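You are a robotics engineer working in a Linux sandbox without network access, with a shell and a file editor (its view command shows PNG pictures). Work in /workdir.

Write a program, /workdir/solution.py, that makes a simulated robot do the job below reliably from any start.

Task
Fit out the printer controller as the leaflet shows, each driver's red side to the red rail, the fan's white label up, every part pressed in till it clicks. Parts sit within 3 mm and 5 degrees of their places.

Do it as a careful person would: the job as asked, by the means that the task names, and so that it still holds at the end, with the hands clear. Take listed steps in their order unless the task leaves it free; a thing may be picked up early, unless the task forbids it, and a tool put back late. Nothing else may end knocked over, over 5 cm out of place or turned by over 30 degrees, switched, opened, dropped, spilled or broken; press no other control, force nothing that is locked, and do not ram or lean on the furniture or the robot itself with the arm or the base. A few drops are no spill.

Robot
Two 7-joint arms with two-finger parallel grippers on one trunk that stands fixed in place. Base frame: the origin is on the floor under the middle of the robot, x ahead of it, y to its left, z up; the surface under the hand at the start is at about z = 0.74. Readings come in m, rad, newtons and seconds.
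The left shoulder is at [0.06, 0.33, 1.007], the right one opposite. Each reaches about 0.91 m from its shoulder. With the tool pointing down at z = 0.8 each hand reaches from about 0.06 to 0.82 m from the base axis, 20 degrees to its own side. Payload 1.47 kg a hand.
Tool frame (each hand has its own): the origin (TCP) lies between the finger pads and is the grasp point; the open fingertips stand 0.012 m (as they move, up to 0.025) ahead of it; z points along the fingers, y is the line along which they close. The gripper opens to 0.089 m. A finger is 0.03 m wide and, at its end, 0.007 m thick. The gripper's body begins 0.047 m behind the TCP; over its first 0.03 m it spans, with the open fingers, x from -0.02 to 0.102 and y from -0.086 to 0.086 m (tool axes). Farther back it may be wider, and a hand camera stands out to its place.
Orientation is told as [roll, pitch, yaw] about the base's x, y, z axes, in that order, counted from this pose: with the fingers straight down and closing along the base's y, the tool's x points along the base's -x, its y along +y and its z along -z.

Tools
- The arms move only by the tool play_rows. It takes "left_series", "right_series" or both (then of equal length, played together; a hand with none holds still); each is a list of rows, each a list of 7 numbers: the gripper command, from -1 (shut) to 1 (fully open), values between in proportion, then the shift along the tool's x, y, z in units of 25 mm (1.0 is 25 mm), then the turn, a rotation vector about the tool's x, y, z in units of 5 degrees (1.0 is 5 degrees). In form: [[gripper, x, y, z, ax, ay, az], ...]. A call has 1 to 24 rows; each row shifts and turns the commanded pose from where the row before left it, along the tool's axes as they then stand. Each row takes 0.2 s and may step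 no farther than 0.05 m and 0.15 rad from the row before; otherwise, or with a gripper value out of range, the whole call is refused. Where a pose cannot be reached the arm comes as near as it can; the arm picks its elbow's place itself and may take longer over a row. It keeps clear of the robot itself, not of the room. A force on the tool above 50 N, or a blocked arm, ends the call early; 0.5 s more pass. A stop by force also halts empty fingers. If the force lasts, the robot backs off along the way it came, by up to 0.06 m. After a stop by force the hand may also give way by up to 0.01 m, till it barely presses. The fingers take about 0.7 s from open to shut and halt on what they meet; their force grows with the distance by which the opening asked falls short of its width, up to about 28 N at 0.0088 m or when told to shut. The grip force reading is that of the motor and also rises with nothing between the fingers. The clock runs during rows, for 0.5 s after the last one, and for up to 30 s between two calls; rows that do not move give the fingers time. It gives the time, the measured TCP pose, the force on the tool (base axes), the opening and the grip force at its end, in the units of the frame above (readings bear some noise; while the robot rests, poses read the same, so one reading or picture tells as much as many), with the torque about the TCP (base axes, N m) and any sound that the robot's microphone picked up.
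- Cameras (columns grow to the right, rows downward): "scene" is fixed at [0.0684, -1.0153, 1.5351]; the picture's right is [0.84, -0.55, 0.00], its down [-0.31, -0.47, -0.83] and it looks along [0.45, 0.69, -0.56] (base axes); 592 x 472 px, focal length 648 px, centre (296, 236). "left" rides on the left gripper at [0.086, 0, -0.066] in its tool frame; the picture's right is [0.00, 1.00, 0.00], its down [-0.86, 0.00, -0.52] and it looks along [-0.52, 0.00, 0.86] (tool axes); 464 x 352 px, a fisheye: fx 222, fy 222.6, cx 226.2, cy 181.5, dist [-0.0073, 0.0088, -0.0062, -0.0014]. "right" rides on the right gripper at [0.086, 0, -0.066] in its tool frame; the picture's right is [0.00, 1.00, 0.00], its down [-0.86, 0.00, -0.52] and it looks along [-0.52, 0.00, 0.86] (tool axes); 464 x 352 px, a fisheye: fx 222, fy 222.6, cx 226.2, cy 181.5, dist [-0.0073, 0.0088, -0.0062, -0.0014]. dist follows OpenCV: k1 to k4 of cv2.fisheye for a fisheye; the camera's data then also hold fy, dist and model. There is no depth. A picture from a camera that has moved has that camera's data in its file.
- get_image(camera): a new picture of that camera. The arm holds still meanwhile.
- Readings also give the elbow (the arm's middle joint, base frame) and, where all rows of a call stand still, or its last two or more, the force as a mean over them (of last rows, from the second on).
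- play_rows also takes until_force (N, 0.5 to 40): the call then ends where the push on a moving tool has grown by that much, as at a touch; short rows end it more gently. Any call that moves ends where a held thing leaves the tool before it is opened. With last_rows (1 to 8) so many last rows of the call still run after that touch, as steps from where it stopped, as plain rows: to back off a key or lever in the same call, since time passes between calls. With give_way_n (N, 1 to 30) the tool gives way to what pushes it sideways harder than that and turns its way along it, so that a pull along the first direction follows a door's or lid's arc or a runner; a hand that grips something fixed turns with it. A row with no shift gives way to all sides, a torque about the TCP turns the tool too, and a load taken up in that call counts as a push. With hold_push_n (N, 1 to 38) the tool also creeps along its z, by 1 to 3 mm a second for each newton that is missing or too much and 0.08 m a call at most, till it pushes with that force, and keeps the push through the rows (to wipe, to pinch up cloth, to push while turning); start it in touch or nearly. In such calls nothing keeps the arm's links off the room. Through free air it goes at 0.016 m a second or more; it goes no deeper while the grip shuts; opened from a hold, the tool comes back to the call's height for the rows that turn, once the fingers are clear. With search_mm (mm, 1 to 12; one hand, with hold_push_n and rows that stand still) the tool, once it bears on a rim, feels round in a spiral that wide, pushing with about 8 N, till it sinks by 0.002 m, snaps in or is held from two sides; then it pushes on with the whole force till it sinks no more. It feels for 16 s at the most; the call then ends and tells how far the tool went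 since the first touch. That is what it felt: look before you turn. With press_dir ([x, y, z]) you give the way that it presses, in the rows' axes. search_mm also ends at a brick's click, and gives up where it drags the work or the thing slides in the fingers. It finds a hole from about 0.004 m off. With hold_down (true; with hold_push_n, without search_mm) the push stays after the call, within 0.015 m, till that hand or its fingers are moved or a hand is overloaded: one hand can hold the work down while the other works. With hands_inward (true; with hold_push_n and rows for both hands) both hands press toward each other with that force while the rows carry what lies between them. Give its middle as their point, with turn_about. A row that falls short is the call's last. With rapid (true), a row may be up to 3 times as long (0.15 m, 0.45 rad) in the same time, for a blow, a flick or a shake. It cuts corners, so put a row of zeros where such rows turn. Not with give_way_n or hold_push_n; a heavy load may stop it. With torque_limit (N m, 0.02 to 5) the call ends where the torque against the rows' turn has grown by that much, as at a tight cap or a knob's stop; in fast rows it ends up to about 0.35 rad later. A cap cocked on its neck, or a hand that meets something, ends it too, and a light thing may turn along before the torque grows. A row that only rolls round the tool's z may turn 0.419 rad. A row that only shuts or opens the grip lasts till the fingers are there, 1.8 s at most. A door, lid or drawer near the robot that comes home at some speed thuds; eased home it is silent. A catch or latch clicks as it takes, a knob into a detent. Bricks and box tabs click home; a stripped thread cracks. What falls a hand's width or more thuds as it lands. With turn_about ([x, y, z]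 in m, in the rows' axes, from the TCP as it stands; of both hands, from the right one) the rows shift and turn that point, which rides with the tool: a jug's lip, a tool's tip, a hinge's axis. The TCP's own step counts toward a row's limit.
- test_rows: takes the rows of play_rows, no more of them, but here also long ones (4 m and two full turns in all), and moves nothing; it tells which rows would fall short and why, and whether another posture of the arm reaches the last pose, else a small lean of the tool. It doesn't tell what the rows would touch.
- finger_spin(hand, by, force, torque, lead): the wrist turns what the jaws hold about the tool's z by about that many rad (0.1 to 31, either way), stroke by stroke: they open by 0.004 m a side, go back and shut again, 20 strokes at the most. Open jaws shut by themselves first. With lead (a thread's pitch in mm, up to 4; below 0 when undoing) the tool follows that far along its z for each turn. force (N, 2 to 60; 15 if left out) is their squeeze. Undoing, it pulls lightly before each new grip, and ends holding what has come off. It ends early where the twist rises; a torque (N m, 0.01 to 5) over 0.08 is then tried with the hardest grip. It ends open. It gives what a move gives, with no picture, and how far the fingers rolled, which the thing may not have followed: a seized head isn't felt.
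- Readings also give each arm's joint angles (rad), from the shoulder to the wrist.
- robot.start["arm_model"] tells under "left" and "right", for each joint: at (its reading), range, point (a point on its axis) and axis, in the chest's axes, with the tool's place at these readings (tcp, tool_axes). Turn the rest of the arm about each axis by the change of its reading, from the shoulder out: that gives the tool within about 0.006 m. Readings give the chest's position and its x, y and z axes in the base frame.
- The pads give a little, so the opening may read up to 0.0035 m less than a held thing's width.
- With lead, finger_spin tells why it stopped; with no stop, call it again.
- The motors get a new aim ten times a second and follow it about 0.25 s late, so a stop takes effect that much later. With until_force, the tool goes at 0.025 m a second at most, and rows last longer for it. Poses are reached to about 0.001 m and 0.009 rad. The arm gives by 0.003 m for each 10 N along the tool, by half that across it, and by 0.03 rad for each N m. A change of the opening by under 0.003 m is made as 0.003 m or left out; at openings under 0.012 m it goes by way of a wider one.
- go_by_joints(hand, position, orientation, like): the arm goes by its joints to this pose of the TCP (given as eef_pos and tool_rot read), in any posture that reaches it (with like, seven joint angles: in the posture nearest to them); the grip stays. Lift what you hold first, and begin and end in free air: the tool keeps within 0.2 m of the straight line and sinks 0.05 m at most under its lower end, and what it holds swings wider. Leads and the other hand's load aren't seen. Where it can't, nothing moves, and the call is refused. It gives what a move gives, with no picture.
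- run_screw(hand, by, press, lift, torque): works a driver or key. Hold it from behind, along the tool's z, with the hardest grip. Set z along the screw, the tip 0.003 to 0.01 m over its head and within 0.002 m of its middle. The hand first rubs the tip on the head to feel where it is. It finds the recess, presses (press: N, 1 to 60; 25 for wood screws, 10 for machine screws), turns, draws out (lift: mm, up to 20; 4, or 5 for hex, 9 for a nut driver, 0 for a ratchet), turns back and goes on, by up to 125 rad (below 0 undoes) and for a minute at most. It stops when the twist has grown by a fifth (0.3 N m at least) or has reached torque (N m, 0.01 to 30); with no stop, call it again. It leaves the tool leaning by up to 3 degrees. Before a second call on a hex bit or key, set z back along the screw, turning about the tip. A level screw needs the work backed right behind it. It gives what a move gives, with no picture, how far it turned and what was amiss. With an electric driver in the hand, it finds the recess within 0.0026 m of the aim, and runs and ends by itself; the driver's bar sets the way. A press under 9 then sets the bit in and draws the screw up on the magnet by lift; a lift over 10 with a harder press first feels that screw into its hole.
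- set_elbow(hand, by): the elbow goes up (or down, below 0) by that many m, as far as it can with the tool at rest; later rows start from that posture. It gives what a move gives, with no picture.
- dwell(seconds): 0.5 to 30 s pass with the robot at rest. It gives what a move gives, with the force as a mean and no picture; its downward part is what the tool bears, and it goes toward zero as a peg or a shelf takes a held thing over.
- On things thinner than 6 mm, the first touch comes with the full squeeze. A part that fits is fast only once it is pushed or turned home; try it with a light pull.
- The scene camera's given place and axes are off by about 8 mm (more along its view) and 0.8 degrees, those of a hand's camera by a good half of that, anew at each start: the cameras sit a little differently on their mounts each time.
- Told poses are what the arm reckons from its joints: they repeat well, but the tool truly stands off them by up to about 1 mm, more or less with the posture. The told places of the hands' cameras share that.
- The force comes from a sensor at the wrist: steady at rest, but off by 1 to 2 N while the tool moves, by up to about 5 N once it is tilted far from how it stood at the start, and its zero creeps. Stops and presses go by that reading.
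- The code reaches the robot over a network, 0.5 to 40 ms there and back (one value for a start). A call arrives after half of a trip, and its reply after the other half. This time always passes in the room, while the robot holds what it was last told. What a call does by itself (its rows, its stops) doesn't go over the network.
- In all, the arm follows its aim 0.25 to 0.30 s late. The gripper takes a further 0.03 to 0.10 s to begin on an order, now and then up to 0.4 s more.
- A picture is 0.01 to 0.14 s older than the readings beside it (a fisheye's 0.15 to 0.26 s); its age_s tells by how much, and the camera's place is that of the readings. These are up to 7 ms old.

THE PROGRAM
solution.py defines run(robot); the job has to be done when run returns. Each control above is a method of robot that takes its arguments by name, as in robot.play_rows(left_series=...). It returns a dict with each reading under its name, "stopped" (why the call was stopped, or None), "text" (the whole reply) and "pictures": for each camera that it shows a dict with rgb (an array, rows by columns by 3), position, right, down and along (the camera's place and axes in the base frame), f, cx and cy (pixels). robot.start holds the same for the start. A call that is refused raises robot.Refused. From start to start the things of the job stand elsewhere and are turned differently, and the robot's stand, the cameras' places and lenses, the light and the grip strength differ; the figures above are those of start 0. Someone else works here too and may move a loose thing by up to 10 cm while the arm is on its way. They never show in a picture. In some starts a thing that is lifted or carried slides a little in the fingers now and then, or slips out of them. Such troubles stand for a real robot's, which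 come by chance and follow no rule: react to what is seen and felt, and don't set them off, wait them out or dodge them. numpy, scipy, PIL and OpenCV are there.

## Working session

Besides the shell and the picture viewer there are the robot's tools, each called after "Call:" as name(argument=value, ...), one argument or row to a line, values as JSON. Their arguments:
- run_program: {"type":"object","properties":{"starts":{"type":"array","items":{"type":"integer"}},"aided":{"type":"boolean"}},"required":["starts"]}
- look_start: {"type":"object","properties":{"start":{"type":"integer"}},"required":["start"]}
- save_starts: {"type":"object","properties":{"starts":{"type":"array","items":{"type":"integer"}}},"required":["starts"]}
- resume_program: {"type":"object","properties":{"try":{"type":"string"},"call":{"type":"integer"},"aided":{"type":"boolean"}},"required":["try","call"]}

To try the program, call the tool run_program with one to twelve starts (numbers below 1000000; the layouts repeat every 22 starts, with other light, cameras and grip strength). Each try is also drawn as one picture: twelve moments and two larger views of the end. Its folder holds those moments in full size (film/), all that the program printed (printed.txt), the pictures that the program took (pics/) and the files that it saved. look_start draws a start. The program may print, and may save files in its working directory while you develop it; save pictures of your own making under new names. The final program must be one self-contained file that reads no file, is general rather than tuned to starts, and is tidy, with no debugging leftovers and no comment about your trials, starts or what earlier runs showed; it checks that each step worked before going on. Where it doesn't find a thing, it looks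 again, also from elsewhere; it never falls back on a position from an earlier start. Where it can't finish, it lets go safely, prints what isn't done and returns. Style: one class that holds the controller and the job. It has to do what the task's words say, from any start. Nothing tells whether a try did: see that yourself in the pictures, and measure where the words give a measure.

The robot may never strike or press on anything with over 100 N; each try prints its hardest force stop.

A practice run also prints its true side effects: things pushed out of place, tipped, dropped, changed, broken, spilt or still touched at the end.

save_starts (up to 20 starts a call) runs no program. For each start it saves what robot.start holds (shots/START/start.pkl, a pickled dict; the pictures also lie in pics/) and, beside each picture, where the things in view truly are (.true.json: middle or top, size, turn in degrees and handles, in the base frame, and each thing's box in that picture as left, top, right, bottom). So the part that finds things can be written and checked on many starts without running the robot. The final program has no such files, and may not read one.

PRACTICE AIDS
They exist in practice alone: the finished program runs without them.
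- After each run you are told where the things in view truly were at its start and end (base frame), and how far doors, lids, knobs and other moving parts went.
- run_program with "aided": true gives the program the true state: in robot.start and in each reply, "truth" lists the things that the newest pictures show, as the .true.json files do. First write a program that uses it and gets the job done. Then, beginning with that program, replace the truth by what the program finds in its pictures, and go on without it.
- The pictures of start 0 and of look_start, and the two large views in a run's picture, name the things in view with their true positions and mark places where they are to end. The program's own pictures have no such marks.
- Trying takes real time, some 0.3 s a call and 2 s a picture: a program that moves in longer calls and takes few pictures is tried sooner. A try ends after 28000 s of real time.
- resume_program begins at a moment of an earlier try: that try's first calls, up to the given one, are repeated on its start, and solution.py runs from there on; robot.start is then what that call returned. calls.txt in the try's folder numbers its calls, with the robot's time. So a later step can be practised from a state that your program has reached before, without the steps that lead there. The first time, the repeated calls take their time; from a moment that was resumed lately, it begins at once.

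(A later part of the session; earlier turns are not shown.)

View /workdir/tmp/a.png

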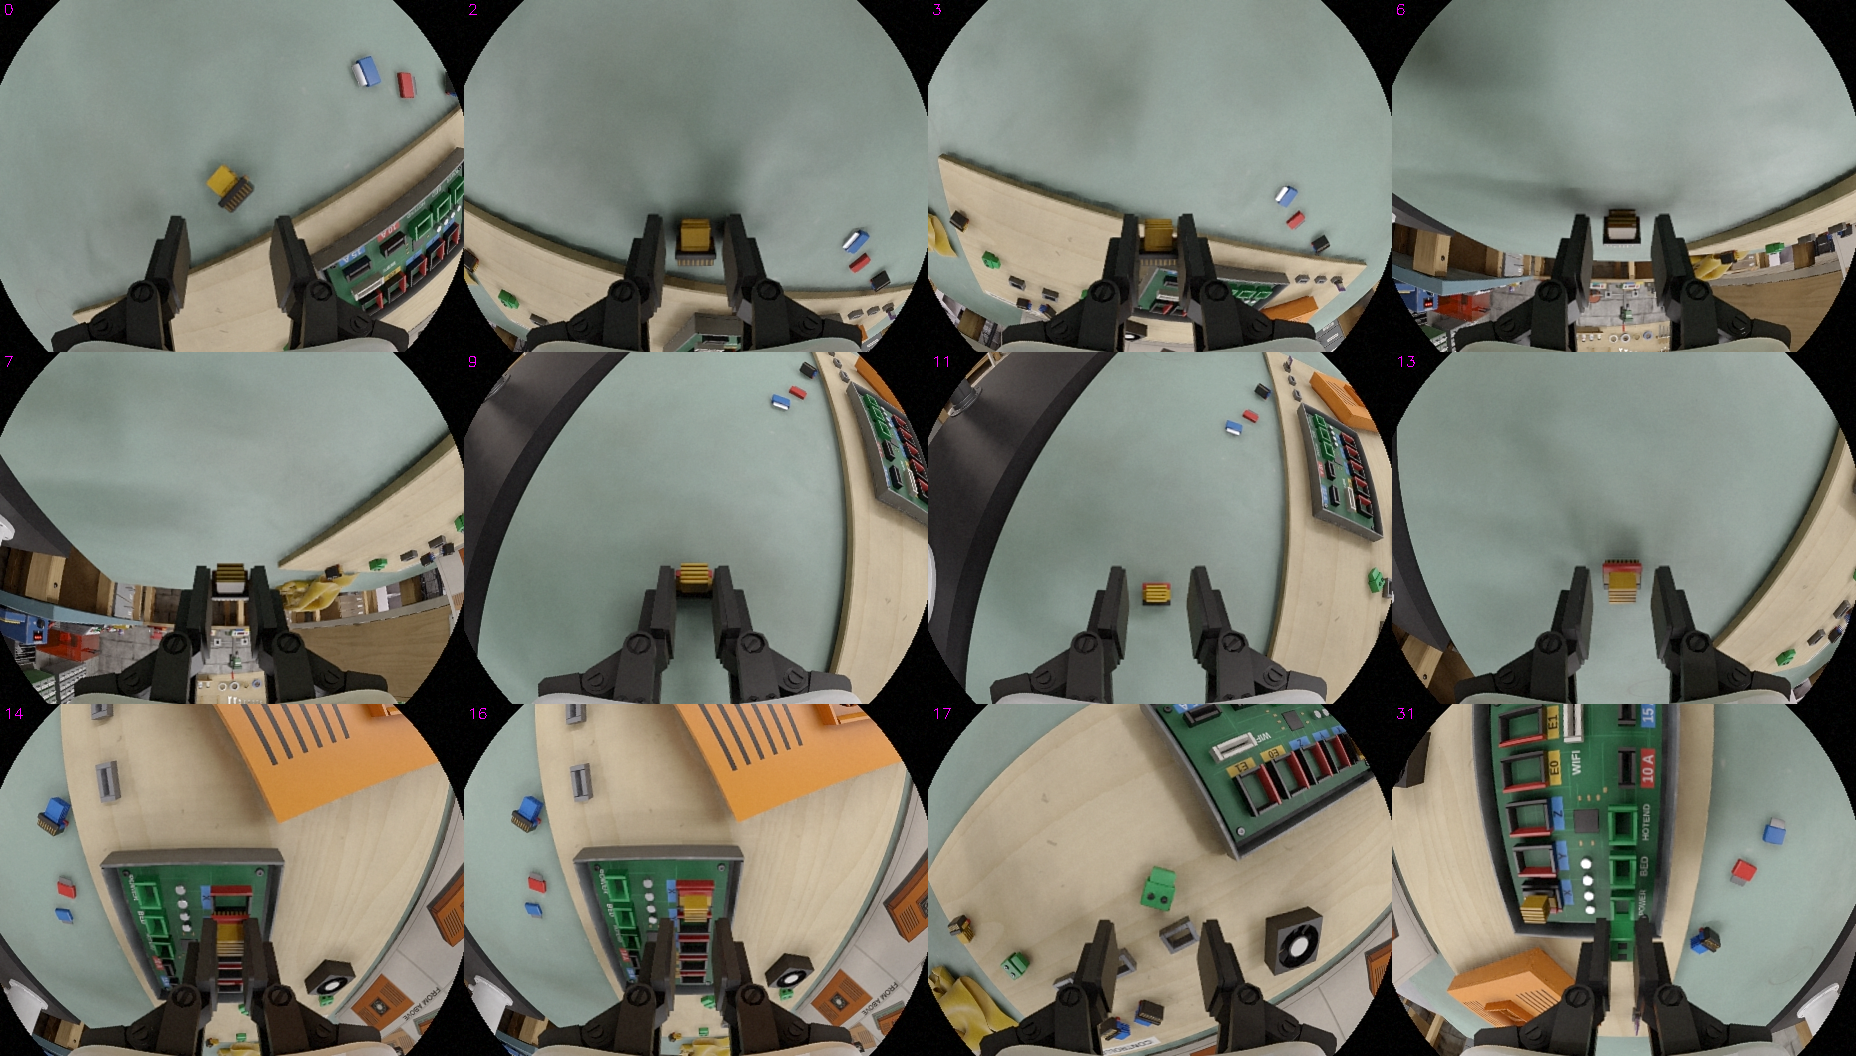

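View /workdir/tmp/b.png

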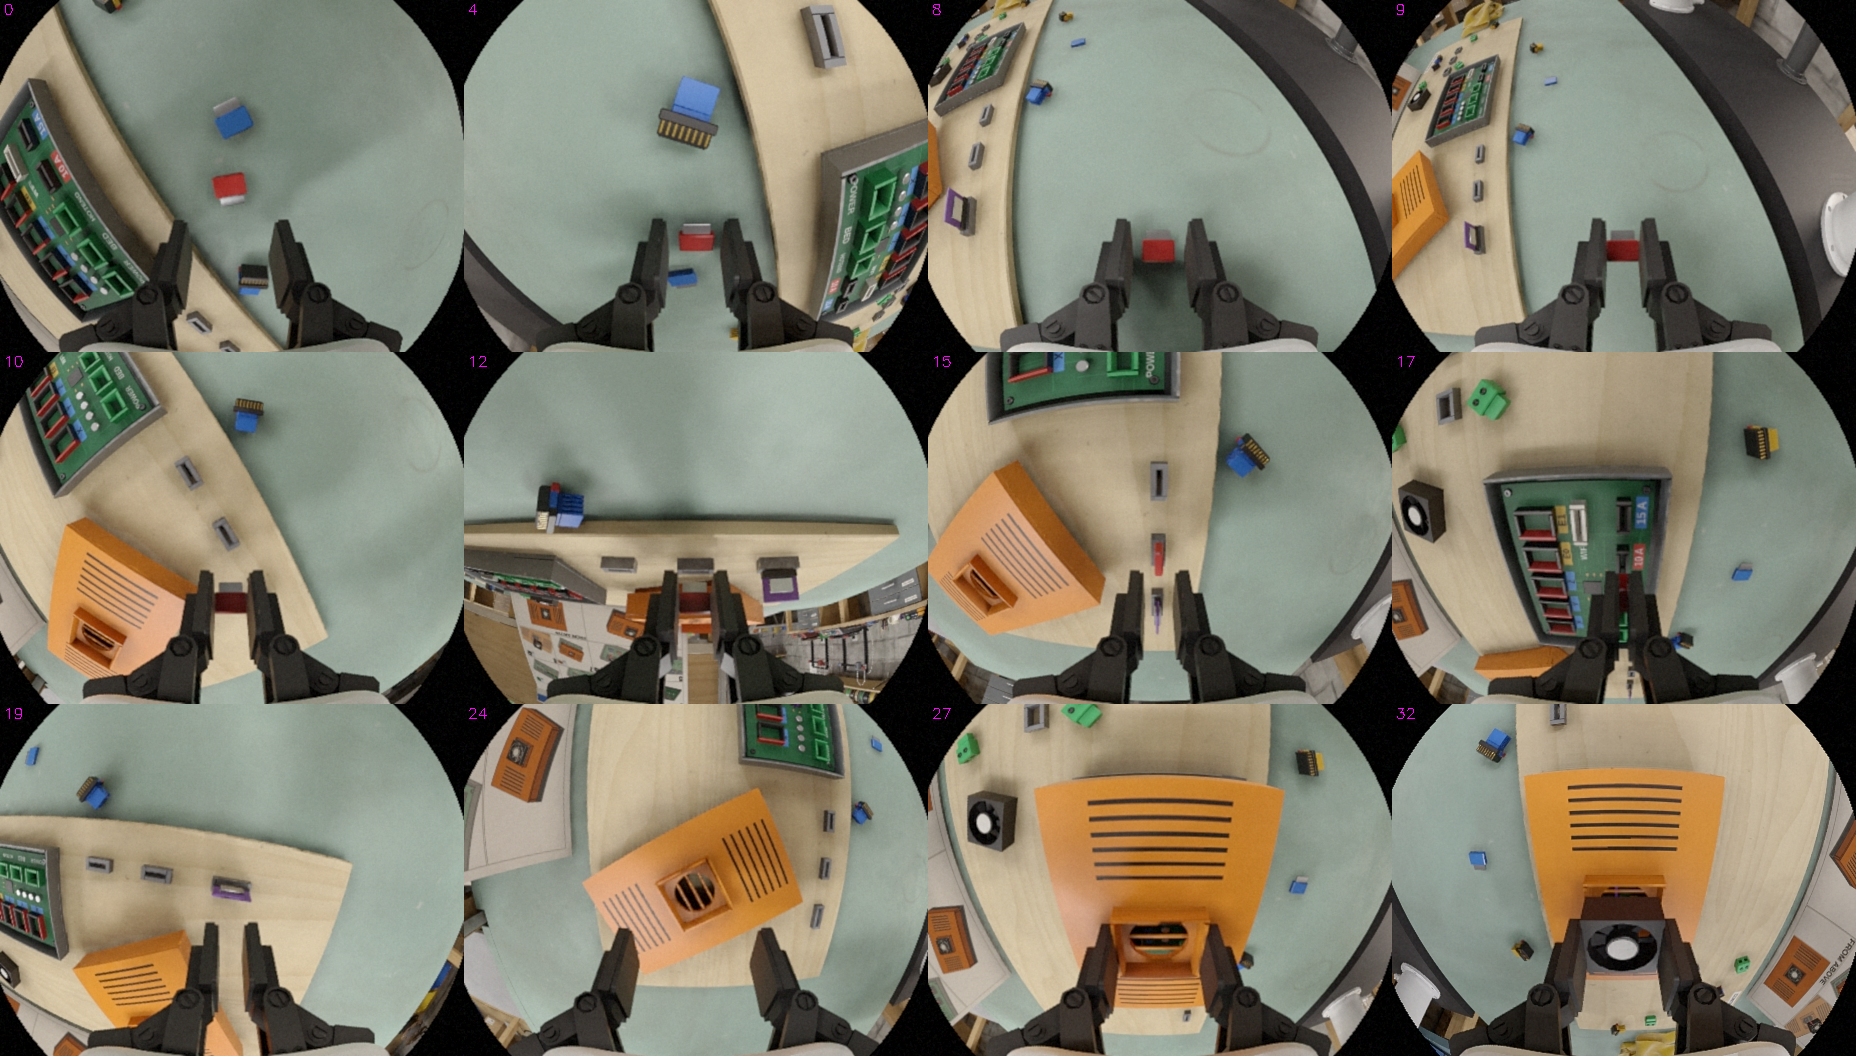

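```bash
cd /workdir; export OMP_NUM_THREADS=1; python3 - <<'E'
import cv2,numpy as np,json,glob
ims=[]
for s in list(range(0,22,2))+[22,23,24,25,44,45,1]:
    for c in('left','right'):
        im=cv2.resize(cv2.imread('shots/%d/pics/000_%s.png'%(s,c)),None,fx=.62,fy=.62,interpolation=cv2.INTER_AREA); cv2.putText(im,'%d%s'%(s,c[0]),(3,14),0,.5,(255,0,255),1); ims.append(im)
cv2.imwrite('tmp/a.png',np.vstack([np.hstack(ims[i:i+6]) for i in range(0,36,6)]))
ims=[]
for s in range(22):
    th={}
    for f in sum([glob.glob('shots/%d/pics/*.true.json'%k) for k in(s,s+22,s+44)],[]):
        for t in json.load(open(f))['things']: th[(t['name'],tuple(t['centre']))]=t
    im=np.full((300,480,3),255,np.uint8); P=lambda x,y:(int((0.48-y)*450),int((0.97-x)*450))
    w=[t for t in th.values() if 'wifi' in t['name']][0]['centre']; b=dict(name='board',centre=[w[0]+.105,w[1]-.235],size=[.66,.28],yaw=-90)
    for t in [b]+[t for t in th.values() if 'board' not in t['name']]:
        n=t['name']
        col=[v for k,v in dict(board=(150,200,230),case=(60,90,0),driver=(255,0,0),plug=(0,180,0),fuse=(0,0,255),wifi=(160,0,160),fan=(0,0,0),lid=(0,130,255),cloth=(0,220,220)).items() if k in n]
        if not col: print(s,n,t.get('centre')); continue
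        if 'corners' in t: pts=[P(*c[:2]) for c in t['corners']]
        else:
            a=np.radians(t['yaw']); R=np.array([[np.cos(a),-np.sin(a)],[np.sin(a),np.cos(a)]]); sz=np.maximum(t['size'][:2],.018)
            pts=[P(*(R@(np.array(k)*sz/2)+t['centre'][:2])) for k in((1,1),(1,-1),(-1,-1),(-1,1))]
        cv2.fillConvexPoly(im,np.array(pts),col[0])
    cv2.putText(im,str(s),(3,14),0,.5,(255,0,255),1); im[0]=0; im[:,0]=0; ims.append(im)
ims+=[ims[0]*0]*2
cv2.imwrite('tmp/b.png',np.vstack([np.hstack(ims[i:i+4]) for i in range(0,24,4)]))
E
cat t7.py; python3 -c "
import pickle;s=pickle.load(open('shots/5/start.pkl','rb'));print(s['arm_model']); print(s.keys()); print({k:(v if k!='rgb' else 0) for k,v in s['pictures']['left'].items()})"
```

```text
from shapes import *
from dims import refine
import sys
L=pickle.load(open('runs/006_start5/log.pkl','rb')); qf,Ms=pickle.load(open('tmp/fing.pkl','rb')); MT={'right':Ms[0],'left':Ms[2]}
def fitw(views,m,W,sig=(4,3,3,2,2,1.5,1.5,1,1,.7,.7)):
    for s in sig:
        H=np.diag([3e4]*3+[3]*3).astype(float); g=np.zeros(6)
        for p,C in views:
            T=inv(C)@W; (h,b),=measure(p,[(m,T),(fing(qf,88.9),inv(MT[p['cam']]))],window(p,m,T,10),s); H+=h; g+=b
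        W=W@twist(np.linalg.solve(H,g)*1.2)
    return W
G={'lid':(lid,LID,[(range(51,56),(0,0,1),28,(.643,.157),.756)],['ox','oy','fi']),'fan':(fan,FAN,[((29,30,31),(0,0,1),-19,(.684,-.103),.752)],[]),
 'wifi':(wifi,WIFI,[(range(44,51),(0,0,1),-90,(.504,.195),.752)],['top','hw','hl','b0','ow','ol','ob']),'fuse':(fuse,FUSE,[((23,24,25),None,-20,(.428,.007),.74),((26,27,28),None,176,(.406,-.03),.74)],['nl','bl'])}
for name in sys.argv[1:]:
    b,q,gs,fixed=G[name]; m=b(q); O=[];SH=[]
    for gi,(ids,upv,yaw,xy,z) in enumerate(gs):
        V=[(L[i],toolT(L[i])@MT[L[i]['cam']]) for i in ids]; c=[]
        for u in([upv] if upv else [(0,1,0),(0,-1,0)]):
            W0=rest(m,u,D(yaw),xy,z); W=fitw(V,m,W0); c.append((np.abs(measure(V[0][0],[(m,inv(V[0][1])@W)],window(V[0][0],m,inv(V[0][1])@W0,8),1,full=True).r).mean(),W0,W))
        _,W0,W=min(c,key=lambda a:a[0]); print(name,(untwist(inv(W0)@W)*[1e3,1e3,1e3,57,57,57]).round(1))
        for p,C in V: O.append([p,inv(C)@W,[(fing(qf,88.9),inv(MT[p['cam']]))]]); SH.append((gi,C))
    q=refine(b,q,[k for k in q if k not in fixed],O,iters=16,ss=2 if name=='lid' else 3,sig=(2.5,2,2,1.5,1.5,1,1)+(.7,)*20,shared=SH,verbose=False); m=b(q)
    print('world',[(C@o[1])[:3,3].round(4) for (_,C),o in zip(SH,O)][::3]); ims=[]; r=130 if name=='lid' else 45 if name=='fan' else 32
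    for p,T,_ in O:
        c=projc(p,put(T,(m.lo+m.hi)/2)).astype(int); ims.append(show(p,[(m,T)],np.r_[c-r,c+r],2 if name=='lid' else 5))
    ims=ims[:6]
    while len(ims)%3: ims.append(ims[0]*0)
    cv2.imwrite('tmp/%s.png'%name,np.vstack([np.hstack(ims[i:i+3]) for i in range(0,len(ims),3)]))
{'left': {'at': [0.86446, -0.26424, -0.19094, 1.97432, -0.0452, 1.42873, -2.45341], 'range': [[-3.05433, 3.05433], [-2.02458, 2.05949], [-3.05433, 3.05433], [-0.05236, 3.15905], [-3.05433, 3.05433], [-1.65806, 3.10669], [-3.05433, 3.05433]], 'point': [[0.06, 0.33, 0.0], [0.06, 0.33, 0.0], [0.0103, 0.3882, 0.2828], [0.0502, 0.3568, 0.2963], [0.3233, 0.1378, 0.3238], [0.3233, 0.1378, 0.3238], [0.3816, 0.0894, 0.2267]], 'axis': [[0.0, 0.0, -1.0], [0.7607, 0.6491, 0.0], [0.1696, -0.1987, -0.9653], [0.628, 0.7766, -0.0496], [-0.7651, 0.6278, 0.1432], [0.6338, 0.7735, -0.0049], [0.0043, 0.0027, 1.0]], 'slides': [False, False, False, False, False, False, False], 'tcp': [0.381, 0.0889, 0.0769], 'tool_axes': [[-1.0, -0.0017, 0.0044], [-0.0017, 1.0, -0.0027], [-0.0043, -0.0027, -1.0]]}, 'right': {'at': [1.32436, -0.46565, -1.10863, 2.11464, -0.43337, 1.27409, -2.7454], 'range': [[-3.05433, 3.05433], [-2.02458, 2.05949], [-3.05433, 3.05433], [-0.05236, 3.15905], [-3.05433, 3.05433], [-1.65806, 3.10669], [-3.05433, 3.05433]], 'point': [[0.06, -0.33, 0.0], [0.06, -0.33, 0.0], [0.0279, -0.4576, 0.2618], [0.0786, -0.4488, 0.2723], [0.4123, -0.3446, 0.2399], [0.4123, -0.3446, 0.2399], [0.4826, -0.3152, 0.1431]], 'axis': [[0.0, 0.0, 1.0], [-0.9698, 0.244, 0.0], [-0.1096, -0.4355, 0.8935], [-0.2372, 0.8844, 0.402], [0.8827, 0.369, -0.2909], [-0.3856, 0.9227, 0.0002], [0.0013, 0.0008, -1.0]], 'slides': [False, False, False, False, False, False, False], 'tcp': [0.4828, -0.3151, -0.0067], 'tool_axes':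 [[-1.0, 0.0003, -0.0013], [0.0003, 1.0, 0.0008], [0.0013, 0.0008, -1.0]]}}
dict_keys(['stopped', 'text', 'clock', 'left_eef_pos', 'left_tool_rot', 'left_force', 'left_wrist_torque', 'left_width', 'left_grasp_force', 'left_joint angles', 'left_elbow', 'right_eef_pos', 'right_tool_rot', 'right_force', 'right_wrist_torque', 'right_width', 'right_grasp_force', 'right_joint angles', 'right_elbow', 'chest position', 'chest axes', 'pictures', 'arm_model'])
{'position': array([0.2952, 0.0884, 1.1509]), 'right': array([-0.0018,  1.    , -0.0022]), 'down': array([0.8587, 0.0027, 0.5125]), 'along': array([ 0.5125, -0.0009, -0.8587]), 'f': 222.0, 'cx': 226.2, 'cy': 181.5, 'fy': 222.6, 'dist': array([-0.0073,  0.0088, -0.0062, -0.0014]), 'model': 'fisheye', 'age_s': 0.234, 'rgb': 0}
```

View /workdir/tmp/a.png

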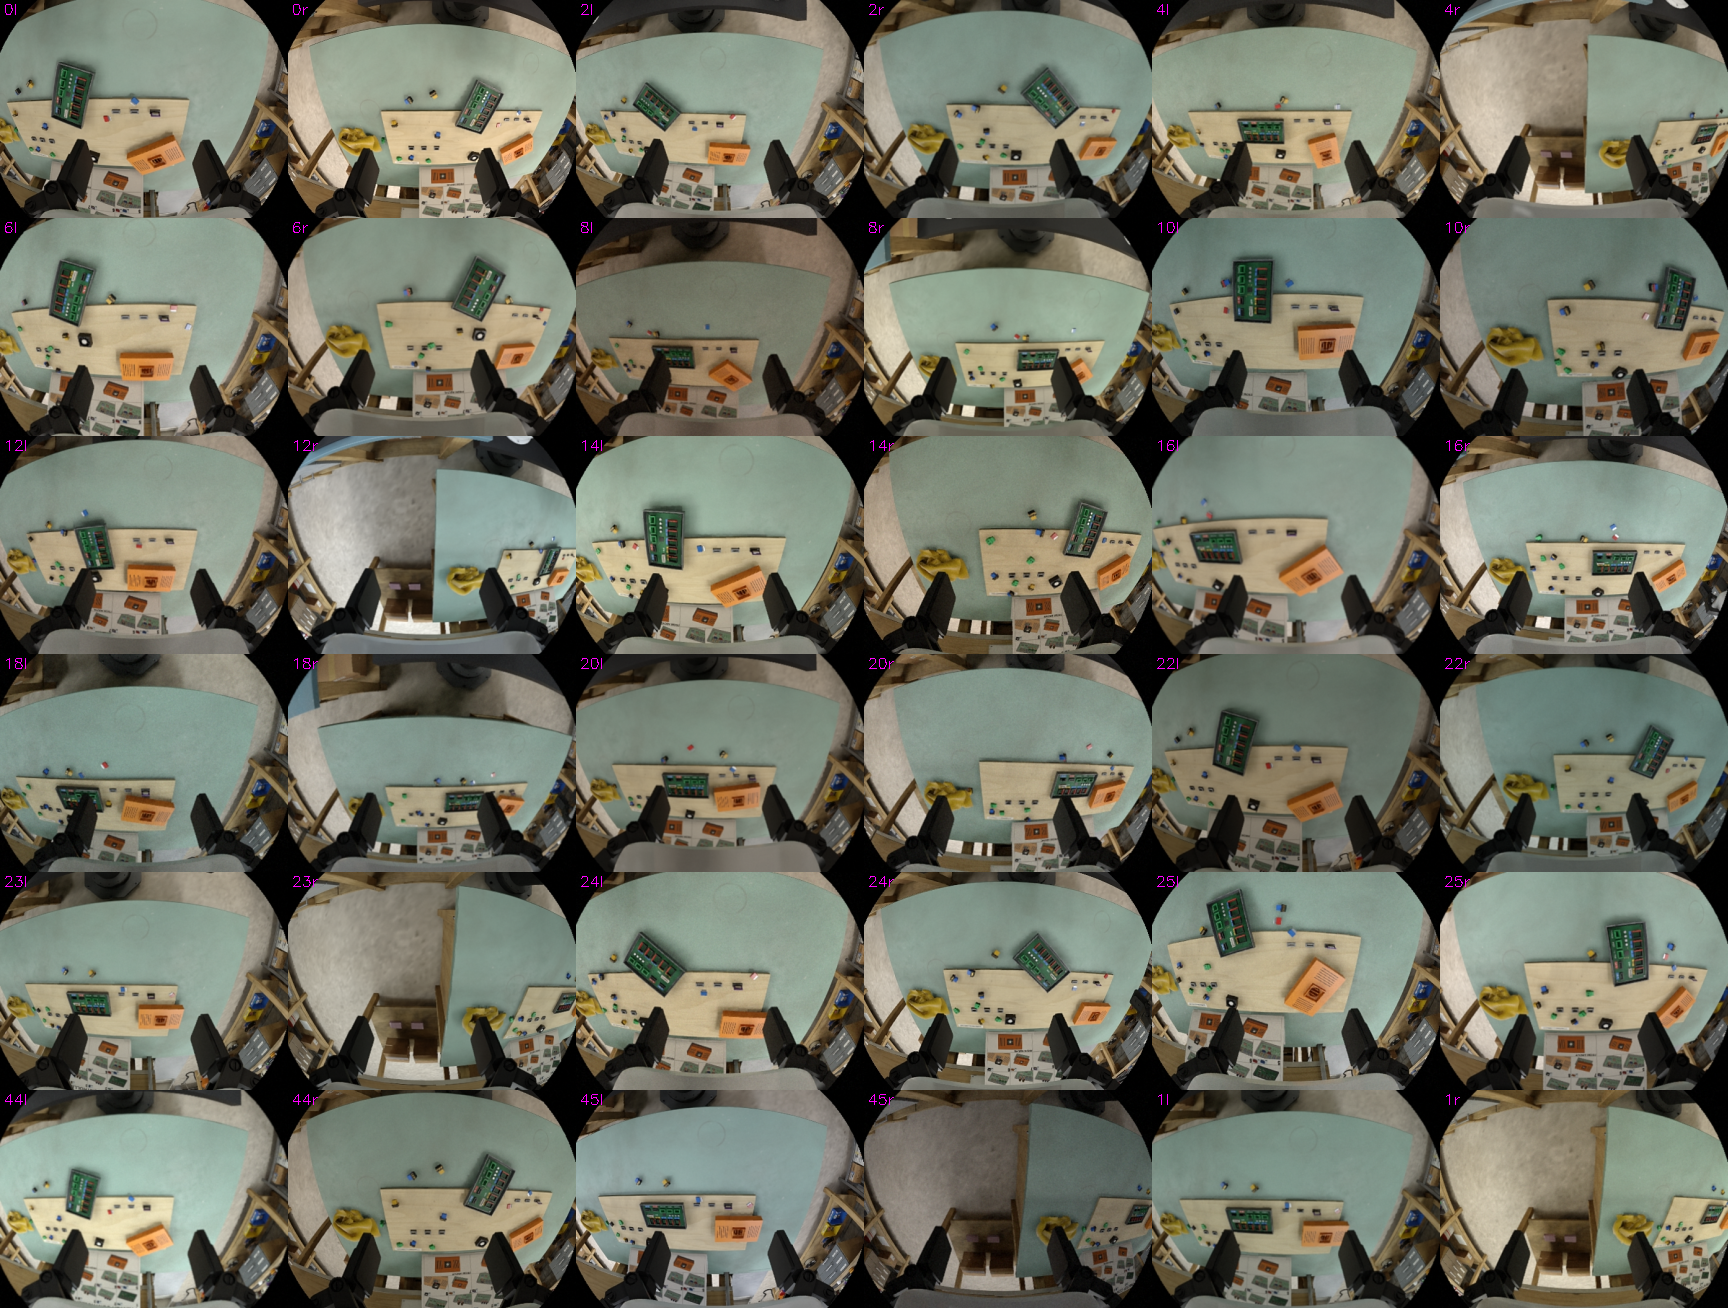

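View /workdir/tmp/b.png

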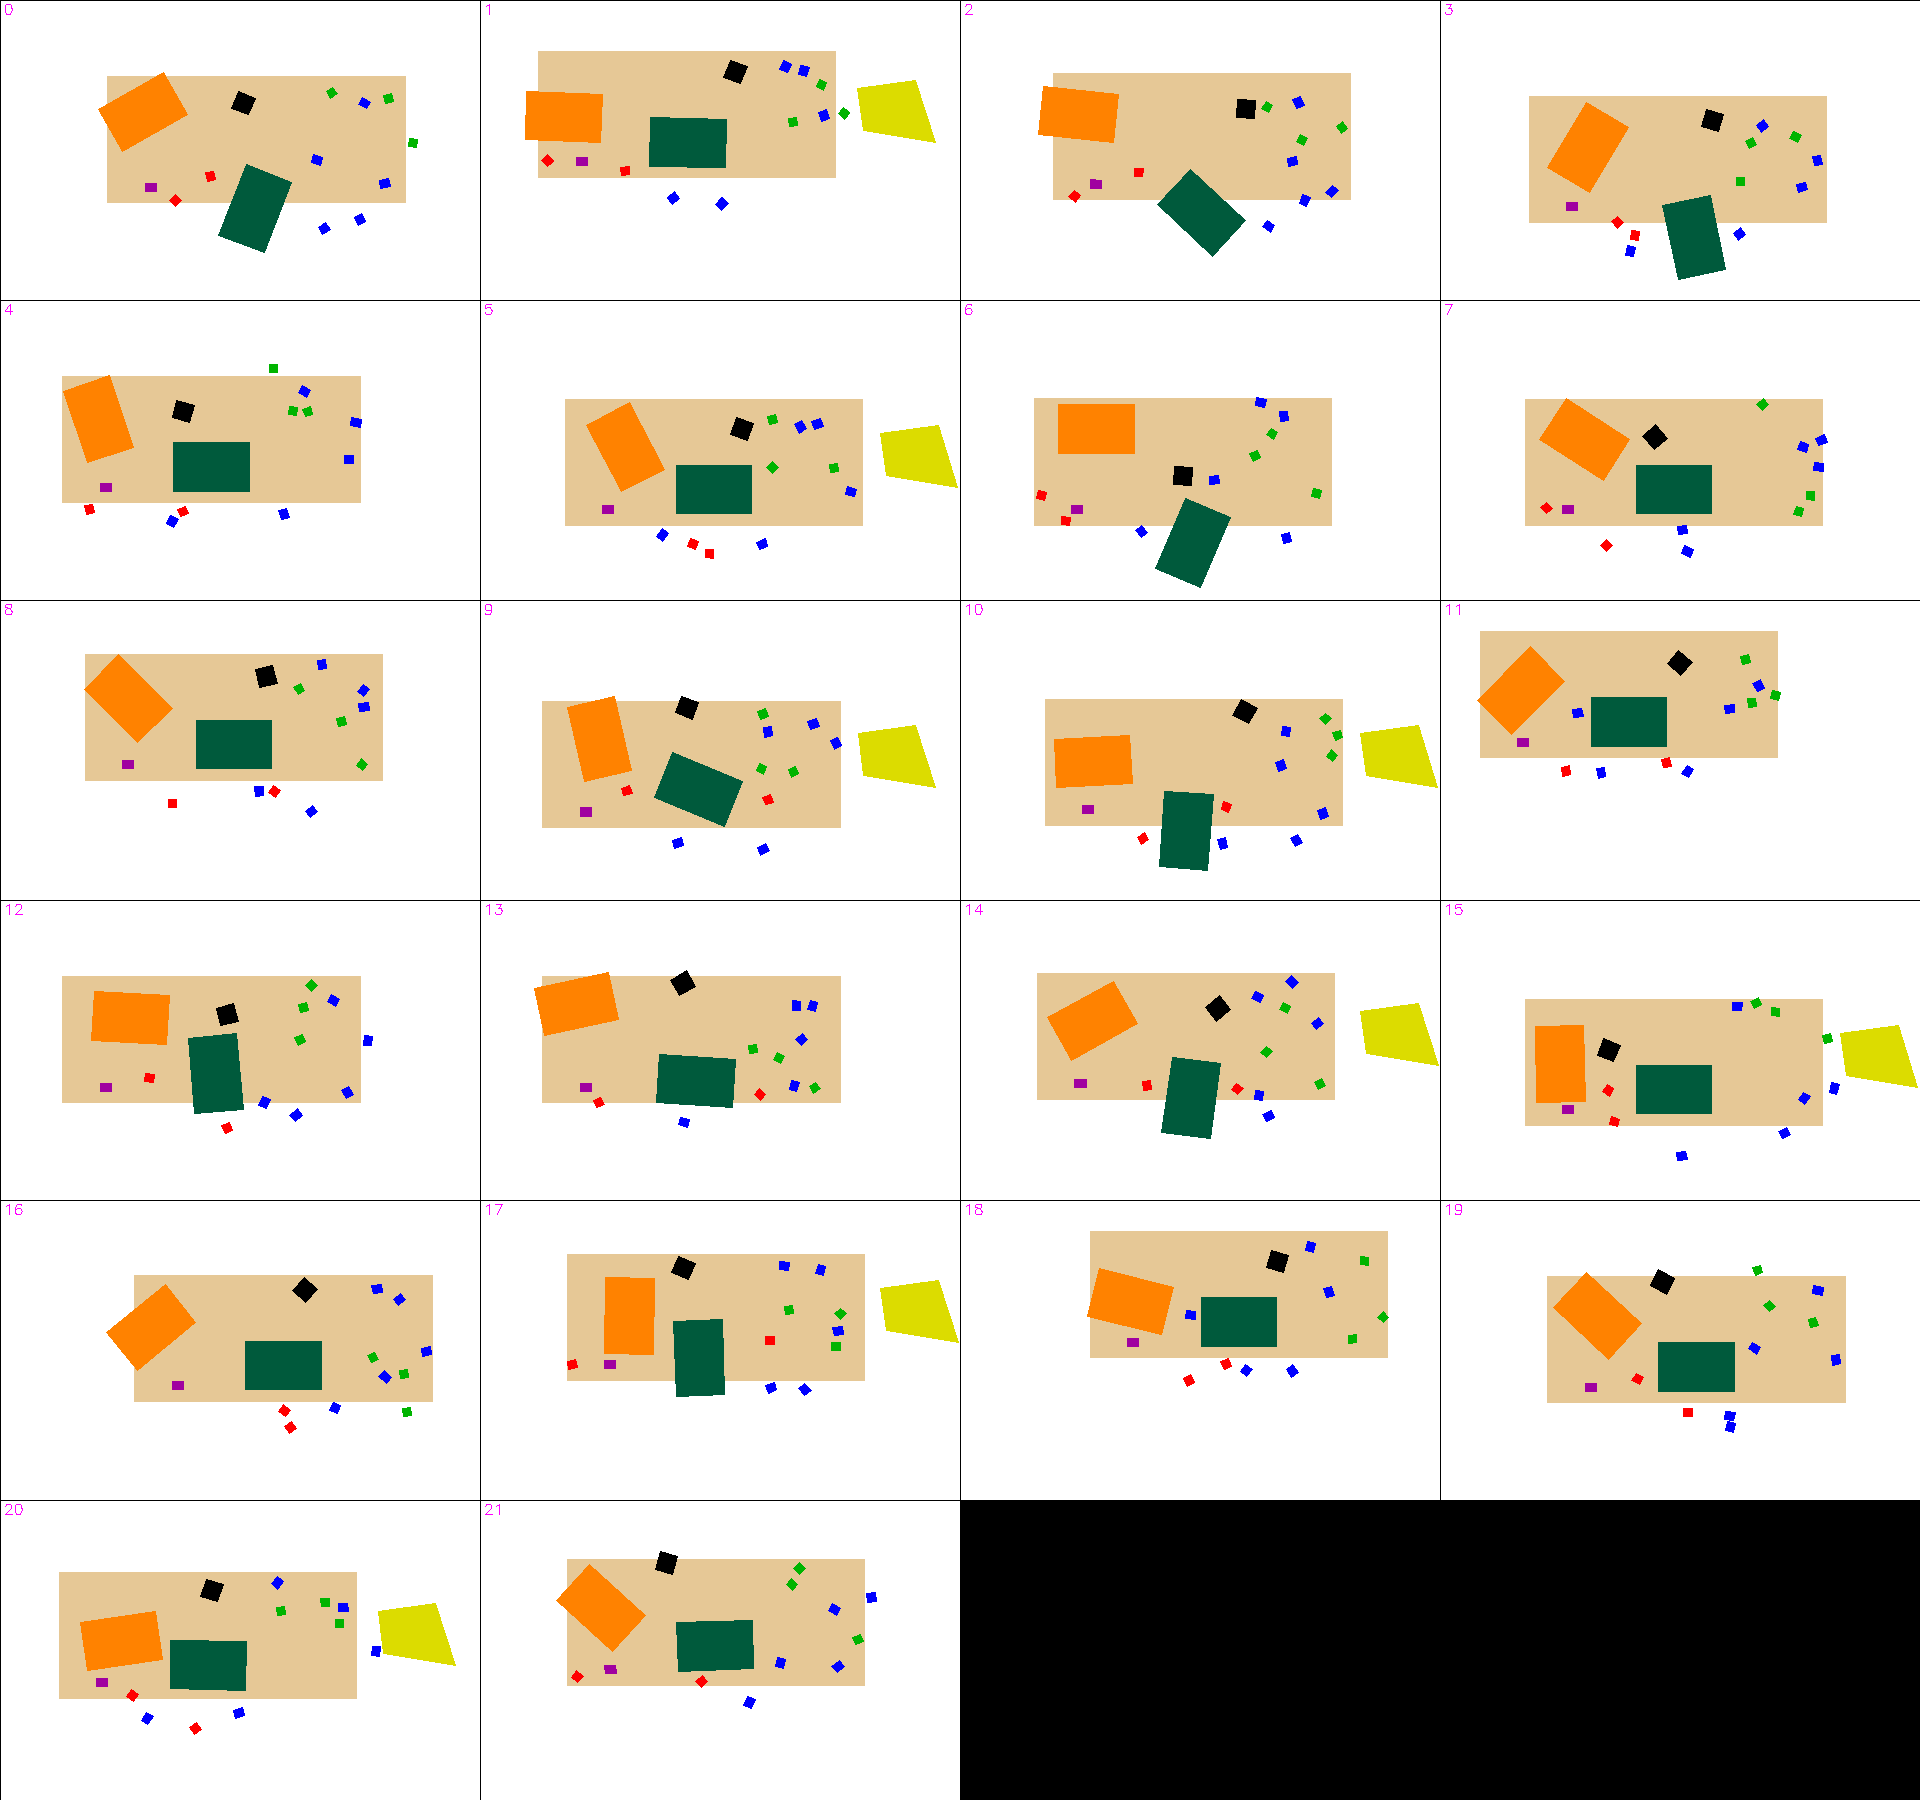

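```bash
cd /workdir; ls; python3 -c "
import cv2,scipy,numpy,sys;print(cv2.__version__,scipy.__version__,numpy.__version__,sys.version)"; cat runs/010_start5/printed.txt | head -120; cat runs/010_start5/calls.txt | head -20
```

```text
ba.py
base.py
core.py
dims.py
exp1.py
exp2.py
exp3.py
exp4.py
exp5.py
exp6.py
exp7.py
kin.py
lib.py
lib2.py
m5.py
mk.sh
mont.py
pics
runs
shapes.py
sheet.py
shots
solution.py
start0
t1.py
t2.py
t3.py
t4.py
t5.py
t6.py
t7.py
t8.py
tmp
up.py
vis.py
4.12.0 1.16.1 2.3.5 3.13.15 (main, Aug  5 2026, 12:25:43) [GCC 15.3.0]
   grip 45 -> 0.0451 0.1 [-0.1, 0.0, 0.3]
fuse
   fit moved [  1.18  -6.4   -0.57 -38.1   -4.6    4.91]
   fit moved [ -0.12  -3.8   -1.7  -11.04   0.67   0.71]
yaw 250.61258728281953
   grip 30 -> 0.0304 0.0 [0.0, -0.1, 0.0]
   grip 0 -> 0.0192 27.6 [0.3, 0.3, 0.1]
   grip 30 -> 0.0301 0.0 [0.1, 0.1, 0.1]
   fit moved [-0.39  4.32  1.19 17.1  -0.17 -0.83]
STOP stopped in row 5 (left hand): the force on the tool changed by as much as was asked; the commanded pose now lies on the row's line, as far along as the tool got
   touch [0.3745, 0.2554, 0.7662] [1.6, -1.0, 1.0] 0.0304 stopped in row 5 (left hand): the force on the tool changed by as much as was asked; the c {}
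[-0.24 -0.14  0.21  0.1   0.1  -0.17]
   grip 0 -> 0.0192 27.8 [1.2, -1.2, 1.8]
   fit moved [-0.22  0.12  0.18  4.03  0.15  0.58]
   fit moved [-4.72  0.98 -0.6   2.11  2.55 -0.15]
yaw 0.015479670838644651
   in holder [0.4797, 0.1406, 0.7816] [-0.1, 0.5, -1.3] 0.0192 None {}
[0.41 0.42 1.01 0.13 0.22 0.08]
   grip 28 -> 0.0282 0.0 [-0.1, 0.0, -1.5]
   open [0.4796, 0.1406, 0.7816] [-0.1, 0.0, -1.5] 0.0282 None {}
   grip 16 -> 0.016 0.0 [0.1, 0.2, -0.1]
   fit moved [-0.53  0.65  0.05  1.14  7.09  1.22]
   grip 0 -> 0.0058 27.4 [0.2, 0.0, 0.0]
   pull [0.5031, 0.14, 0.7993] [0.3, 0.1, -0.3] 0.0058 None {}
   fit moved [ 0.14  0.12  0.16 -1.83  3.76  0.39]
   fit moved [-0.87 -0.56 -0.55 -0.19  0.23 -0.02]
goal [ 0.5188 -0.0634  0.7967] [ 0.1  -0.19 -0.05 -0.   -0.   -0.03]
   touch 1.7s [0.5188, -0.0642, 0.8034] [0.2, -0.2, -0.2] 0.0051 stopped in row 6 (left hand): the force on the tool changed by as much as was asked; the c {}
   hold10 1.8s [0.519, -0.064, 0.802] [-0.2, -0.2, 8.6] 0.0051 None {}
   hold18 1.7s [0.5189, -0.0639, 0.8019] [-0.6, 1.5, 17.3] 0.0051 None {}
   hold27 1.8s [0.5189, -0.0639, 0.7977] [-2.2, 3.0, 26.1] 0.0051 None {'heard': 'snap'}
   grip 13 -> 0.0128 0.0 [0.1, 0.3, -0.2]
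   open [0.5189, -0.0639, 0.7977] [0.1, 0.3, -0.2] 0.0128 None {}
   jup [0.5189, -0.0635, 0.8171] [-0.1, 0.2, -0.1] 0.0128 None {}
   up25 0.7s [0.5187, -0.0634, 0.8418] [-0.1, -0.1, -0.1] 0.0128 None {}
wifi
   fit moved [ 0.37 -1.    0.57  0.41  0.75 -0.29]
   grip 16 -> 0.016 0.0 [-0.1, -0.1, -0.5]
   grip 0 -> 0.0051 27.5 [0.1, -0.1, -0.2]
   pull [0.5031, 0.1946, 0.7952] [-0.9, 0.2, -0.2] 0.0051 None {}
   pull [0.5034, 0.1947, 0.7976] [0.0, 0.2, -0.5] 0.0051 None {}
   pull [0.503, 0.1942, 0.8018] [0.1, 0.0, -0.6] 0.0051 None {}
  miss left [ 0.545 -0.091  0.871] [-13.86   3.11  -0.45   0.11   0.06   0.27]
  miss left [ 0.545 -0.091  0.819] [-13.57   1.95 -47.17   0.17   0.17  -0.25]
   fit moved [ 0.03  0.02 -0.24  1.18 -0.8  -0.47]
   fit moved [ 0.45 -0.36 -0.08 -0.48  0.41  0.  ]
  miss left [ 0.545 -0.092  0.811] [-13.52   0.09 -50.16   0.17   0.17  -0.25]
goal [ 0.5448 -0.0918  0.7994] [-13.52   0.09 -50.16   0.17   0.17  -0.25]
   touch 2.2s [0.5441, -0.0781, 0.8449] [0.3, 0.1, -0.3] 0.0051 None {}
   hold10 1.7s [0.5445, -0.0785, 0.8192] [-0.1, 0.2, -0.3] 0.0051 None {}
   hold18 1.8s [0.5447, -0.0791, 0.8075] [-1.3, 2.6, 16.4] 0.0051 None {}
   hold27 1.7s [0.5446, -0.0789, 0.8075] [-1.0, 2.5, 27.0] 0.0051 None {}
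   hold37 1.8s [0.5442, -0.0786, 0.8073] [0.4, 0.8, 35.3] 0.0051 None {}
   ease 1.3s [0.5443, -0.0787, 0.8073] [1.5, -1.8, 25.3] 0.0051 None {}
   ease 1.4s [0.5444, -0.0788, 0.8073] [2.2, -2.8, 13.5] 0.0051 None {}
   ease 1.3s [0.5442, -0.0781, 0.8075] [0.6, -2.0, 5.1] 0.0051 None {}
   grip 13 -> 0.0128 0.0 [0.1, 0.3, -0.3]
   open [0.5442, -0.078, 0.8075] [0.1, 0.3, -0.3] 0.0128 None {}
   up25 0.7s [0.5441, -0.0763, 0.828] [0.1, 0.3, -0.6] 0.0128 None {}
  miss left [ 0.545 -0.092  0.859] [-12.22   0.17  24.85   0.17   0.4   -0.25]
lid
   grip 65 -> 0.0646 0.0 [-0.2, 0.0, -0.2]
   fit moved [-0.93 -0.06  0.02 -0.86  0.37 -0.35]
   grip 0 -> 0.0467 27.6 [0.1, 0.0, 0.3]
   lid weight [0.6415, 0.157, 0.8809] [0.4, 0.2, -1.9] 0.0467 None {}
   fit moved [-0.19 -0.08 -0.58  0.07  0.15 -0.  ]
   fit moved [-0.4  -0.43  1.89 -0.66 -0.74  0.01]
goal [ 0.5478 -0.0388  0.8256] [-0.74  0.34 -0.16  0.06  0.06 -0.28]
   touch 2.2s [0.5477, -0.039, 0.8255] [0.4, -0.1, -0.7] 0.0467 stopped in row 8 (left hand): the force on the tool changed by as much as was asked; the c {}
   hold10 1.8s [0.5481, -0.0394, 0.8252] [-0.4, 1.1, 9.5] 0.0467 None {}
   hold18 1.7s [0.5483, -0.0397, 0.825] [-0.1, 1.2, 16.1] 0.0467 None {}
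   hold27 1.8s [0.5482, -0.0393, 0.8239] [-0.7, 1.3, 26.1] 0.0467 None {'heard': 'snap'}
   ease 1.3s [0.5481, -0.0393, 0.8238] [2.2, -2.0, 17.4] 0.0467 None {}
   ease 1.4s [0.5481, -0.0393, 0.8238] [0.8, -3.0, 8.8] 0.0467 None {}
   ease 1.4s [0.5479, -0.0393, 0.8237] [0.6, -2.9, 1.5] 0.0467 None {}
   grip 55 -> 0.055 0.0 [0.4, 0.2, -0.5]
   open [0.5479, -0.039, 0.8237] [0.4, 0.2, -0.5] 0.055 None {}
   up25 0.8s [0.548, -0.038, 0.8458] [-0.1, 0.0, -0.6] 0.055 None {}
   fit moved [ 0.36 -0.01 -3.06 -0.3   0.12  0.02]
fan
  miss left [0.4  0.35 1.  ] [-2.26 -0.49 -2.3  -0.11 -0.17  0.21]
   grip 55 -> 0.0547 0.0 [-0.2, -0.3, 0.1]
  miss right [ 0.706 -0.111  0.821] [ 2.67 -5.12  0.78 -3.06 -0.01 10.35]
   fit moved [ 0.21 -0.21 -0.13  0.02  0.26 -0.19]
   grip 0 -> 0.04 28.1 [-0.4, -0.2, 0.2]
   fit moved [ 0.17 -0.12  0.61  0.37  0.14  0.16]
   fit moved [-0.22  1.68  1.8  -0.01  0.11  0.07]
goal [ 0.5493 -0.039   0.8362] [-0.81  0.03 -0.46 -0.    0.29  0.14]
   touch 2.1s [0.5489, -0.0392, 0.8366] [-0.1, -0.4, 0.4] 0.04 stopped in row 8 (right hand): the force on the tool changed by as much as was asked; the  {}
   hold10 1.7s [0.5493, -0.0388, 0.8364] [-0.2, -0.5, 7.5] 0.04 None {}
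   hold18 1.8s [0.5493, -0.0389, 0.8363] [-0.5, 0.3, 16.6] 0.04 None {}
   hold27 1.7s [0.549, -0.0392, 0.8354] [-1.5, 0.3, 25.9] 0.04 None {'heard': 'snap'}
   grip 48 -> 0.048 0.1 [-0.3, -0.1, 0.5]
   open [0.549, -0.0392, 0.8354] [-0.3, -0.1, 0.5] 0.048 None {}
   jup [0.5495, -0.0389, 0.8554] [-0.3, -0.5, 0.0] 0.048 None {}
   up25 0.7s [0.549, -0.0393, 0.88] [-0.5, -0.2, 0.4] 0.048 None {}
1 1.2 s play_rows
2 2.9 s play_rows
3 5.5 s play_rows
4 5.5 s get_image
5 8.8 s play_rows
6 8.8 s get_image
7 12.4 s play_rows
8 12.4 s get_image
9 15.8 s play_rows
10 15.8 s get_image
11 19.4 s play_rows
12 21.0 s play_rows
13 22.1 s play_rows
14 22.1 s get_image
15 23.7 s play_rows
16 25.0 s play_rows
17 25.0 s get_image
18 27.9 s play_rows
19 31.1 s play_rows
20 32.2 s play_rows
```

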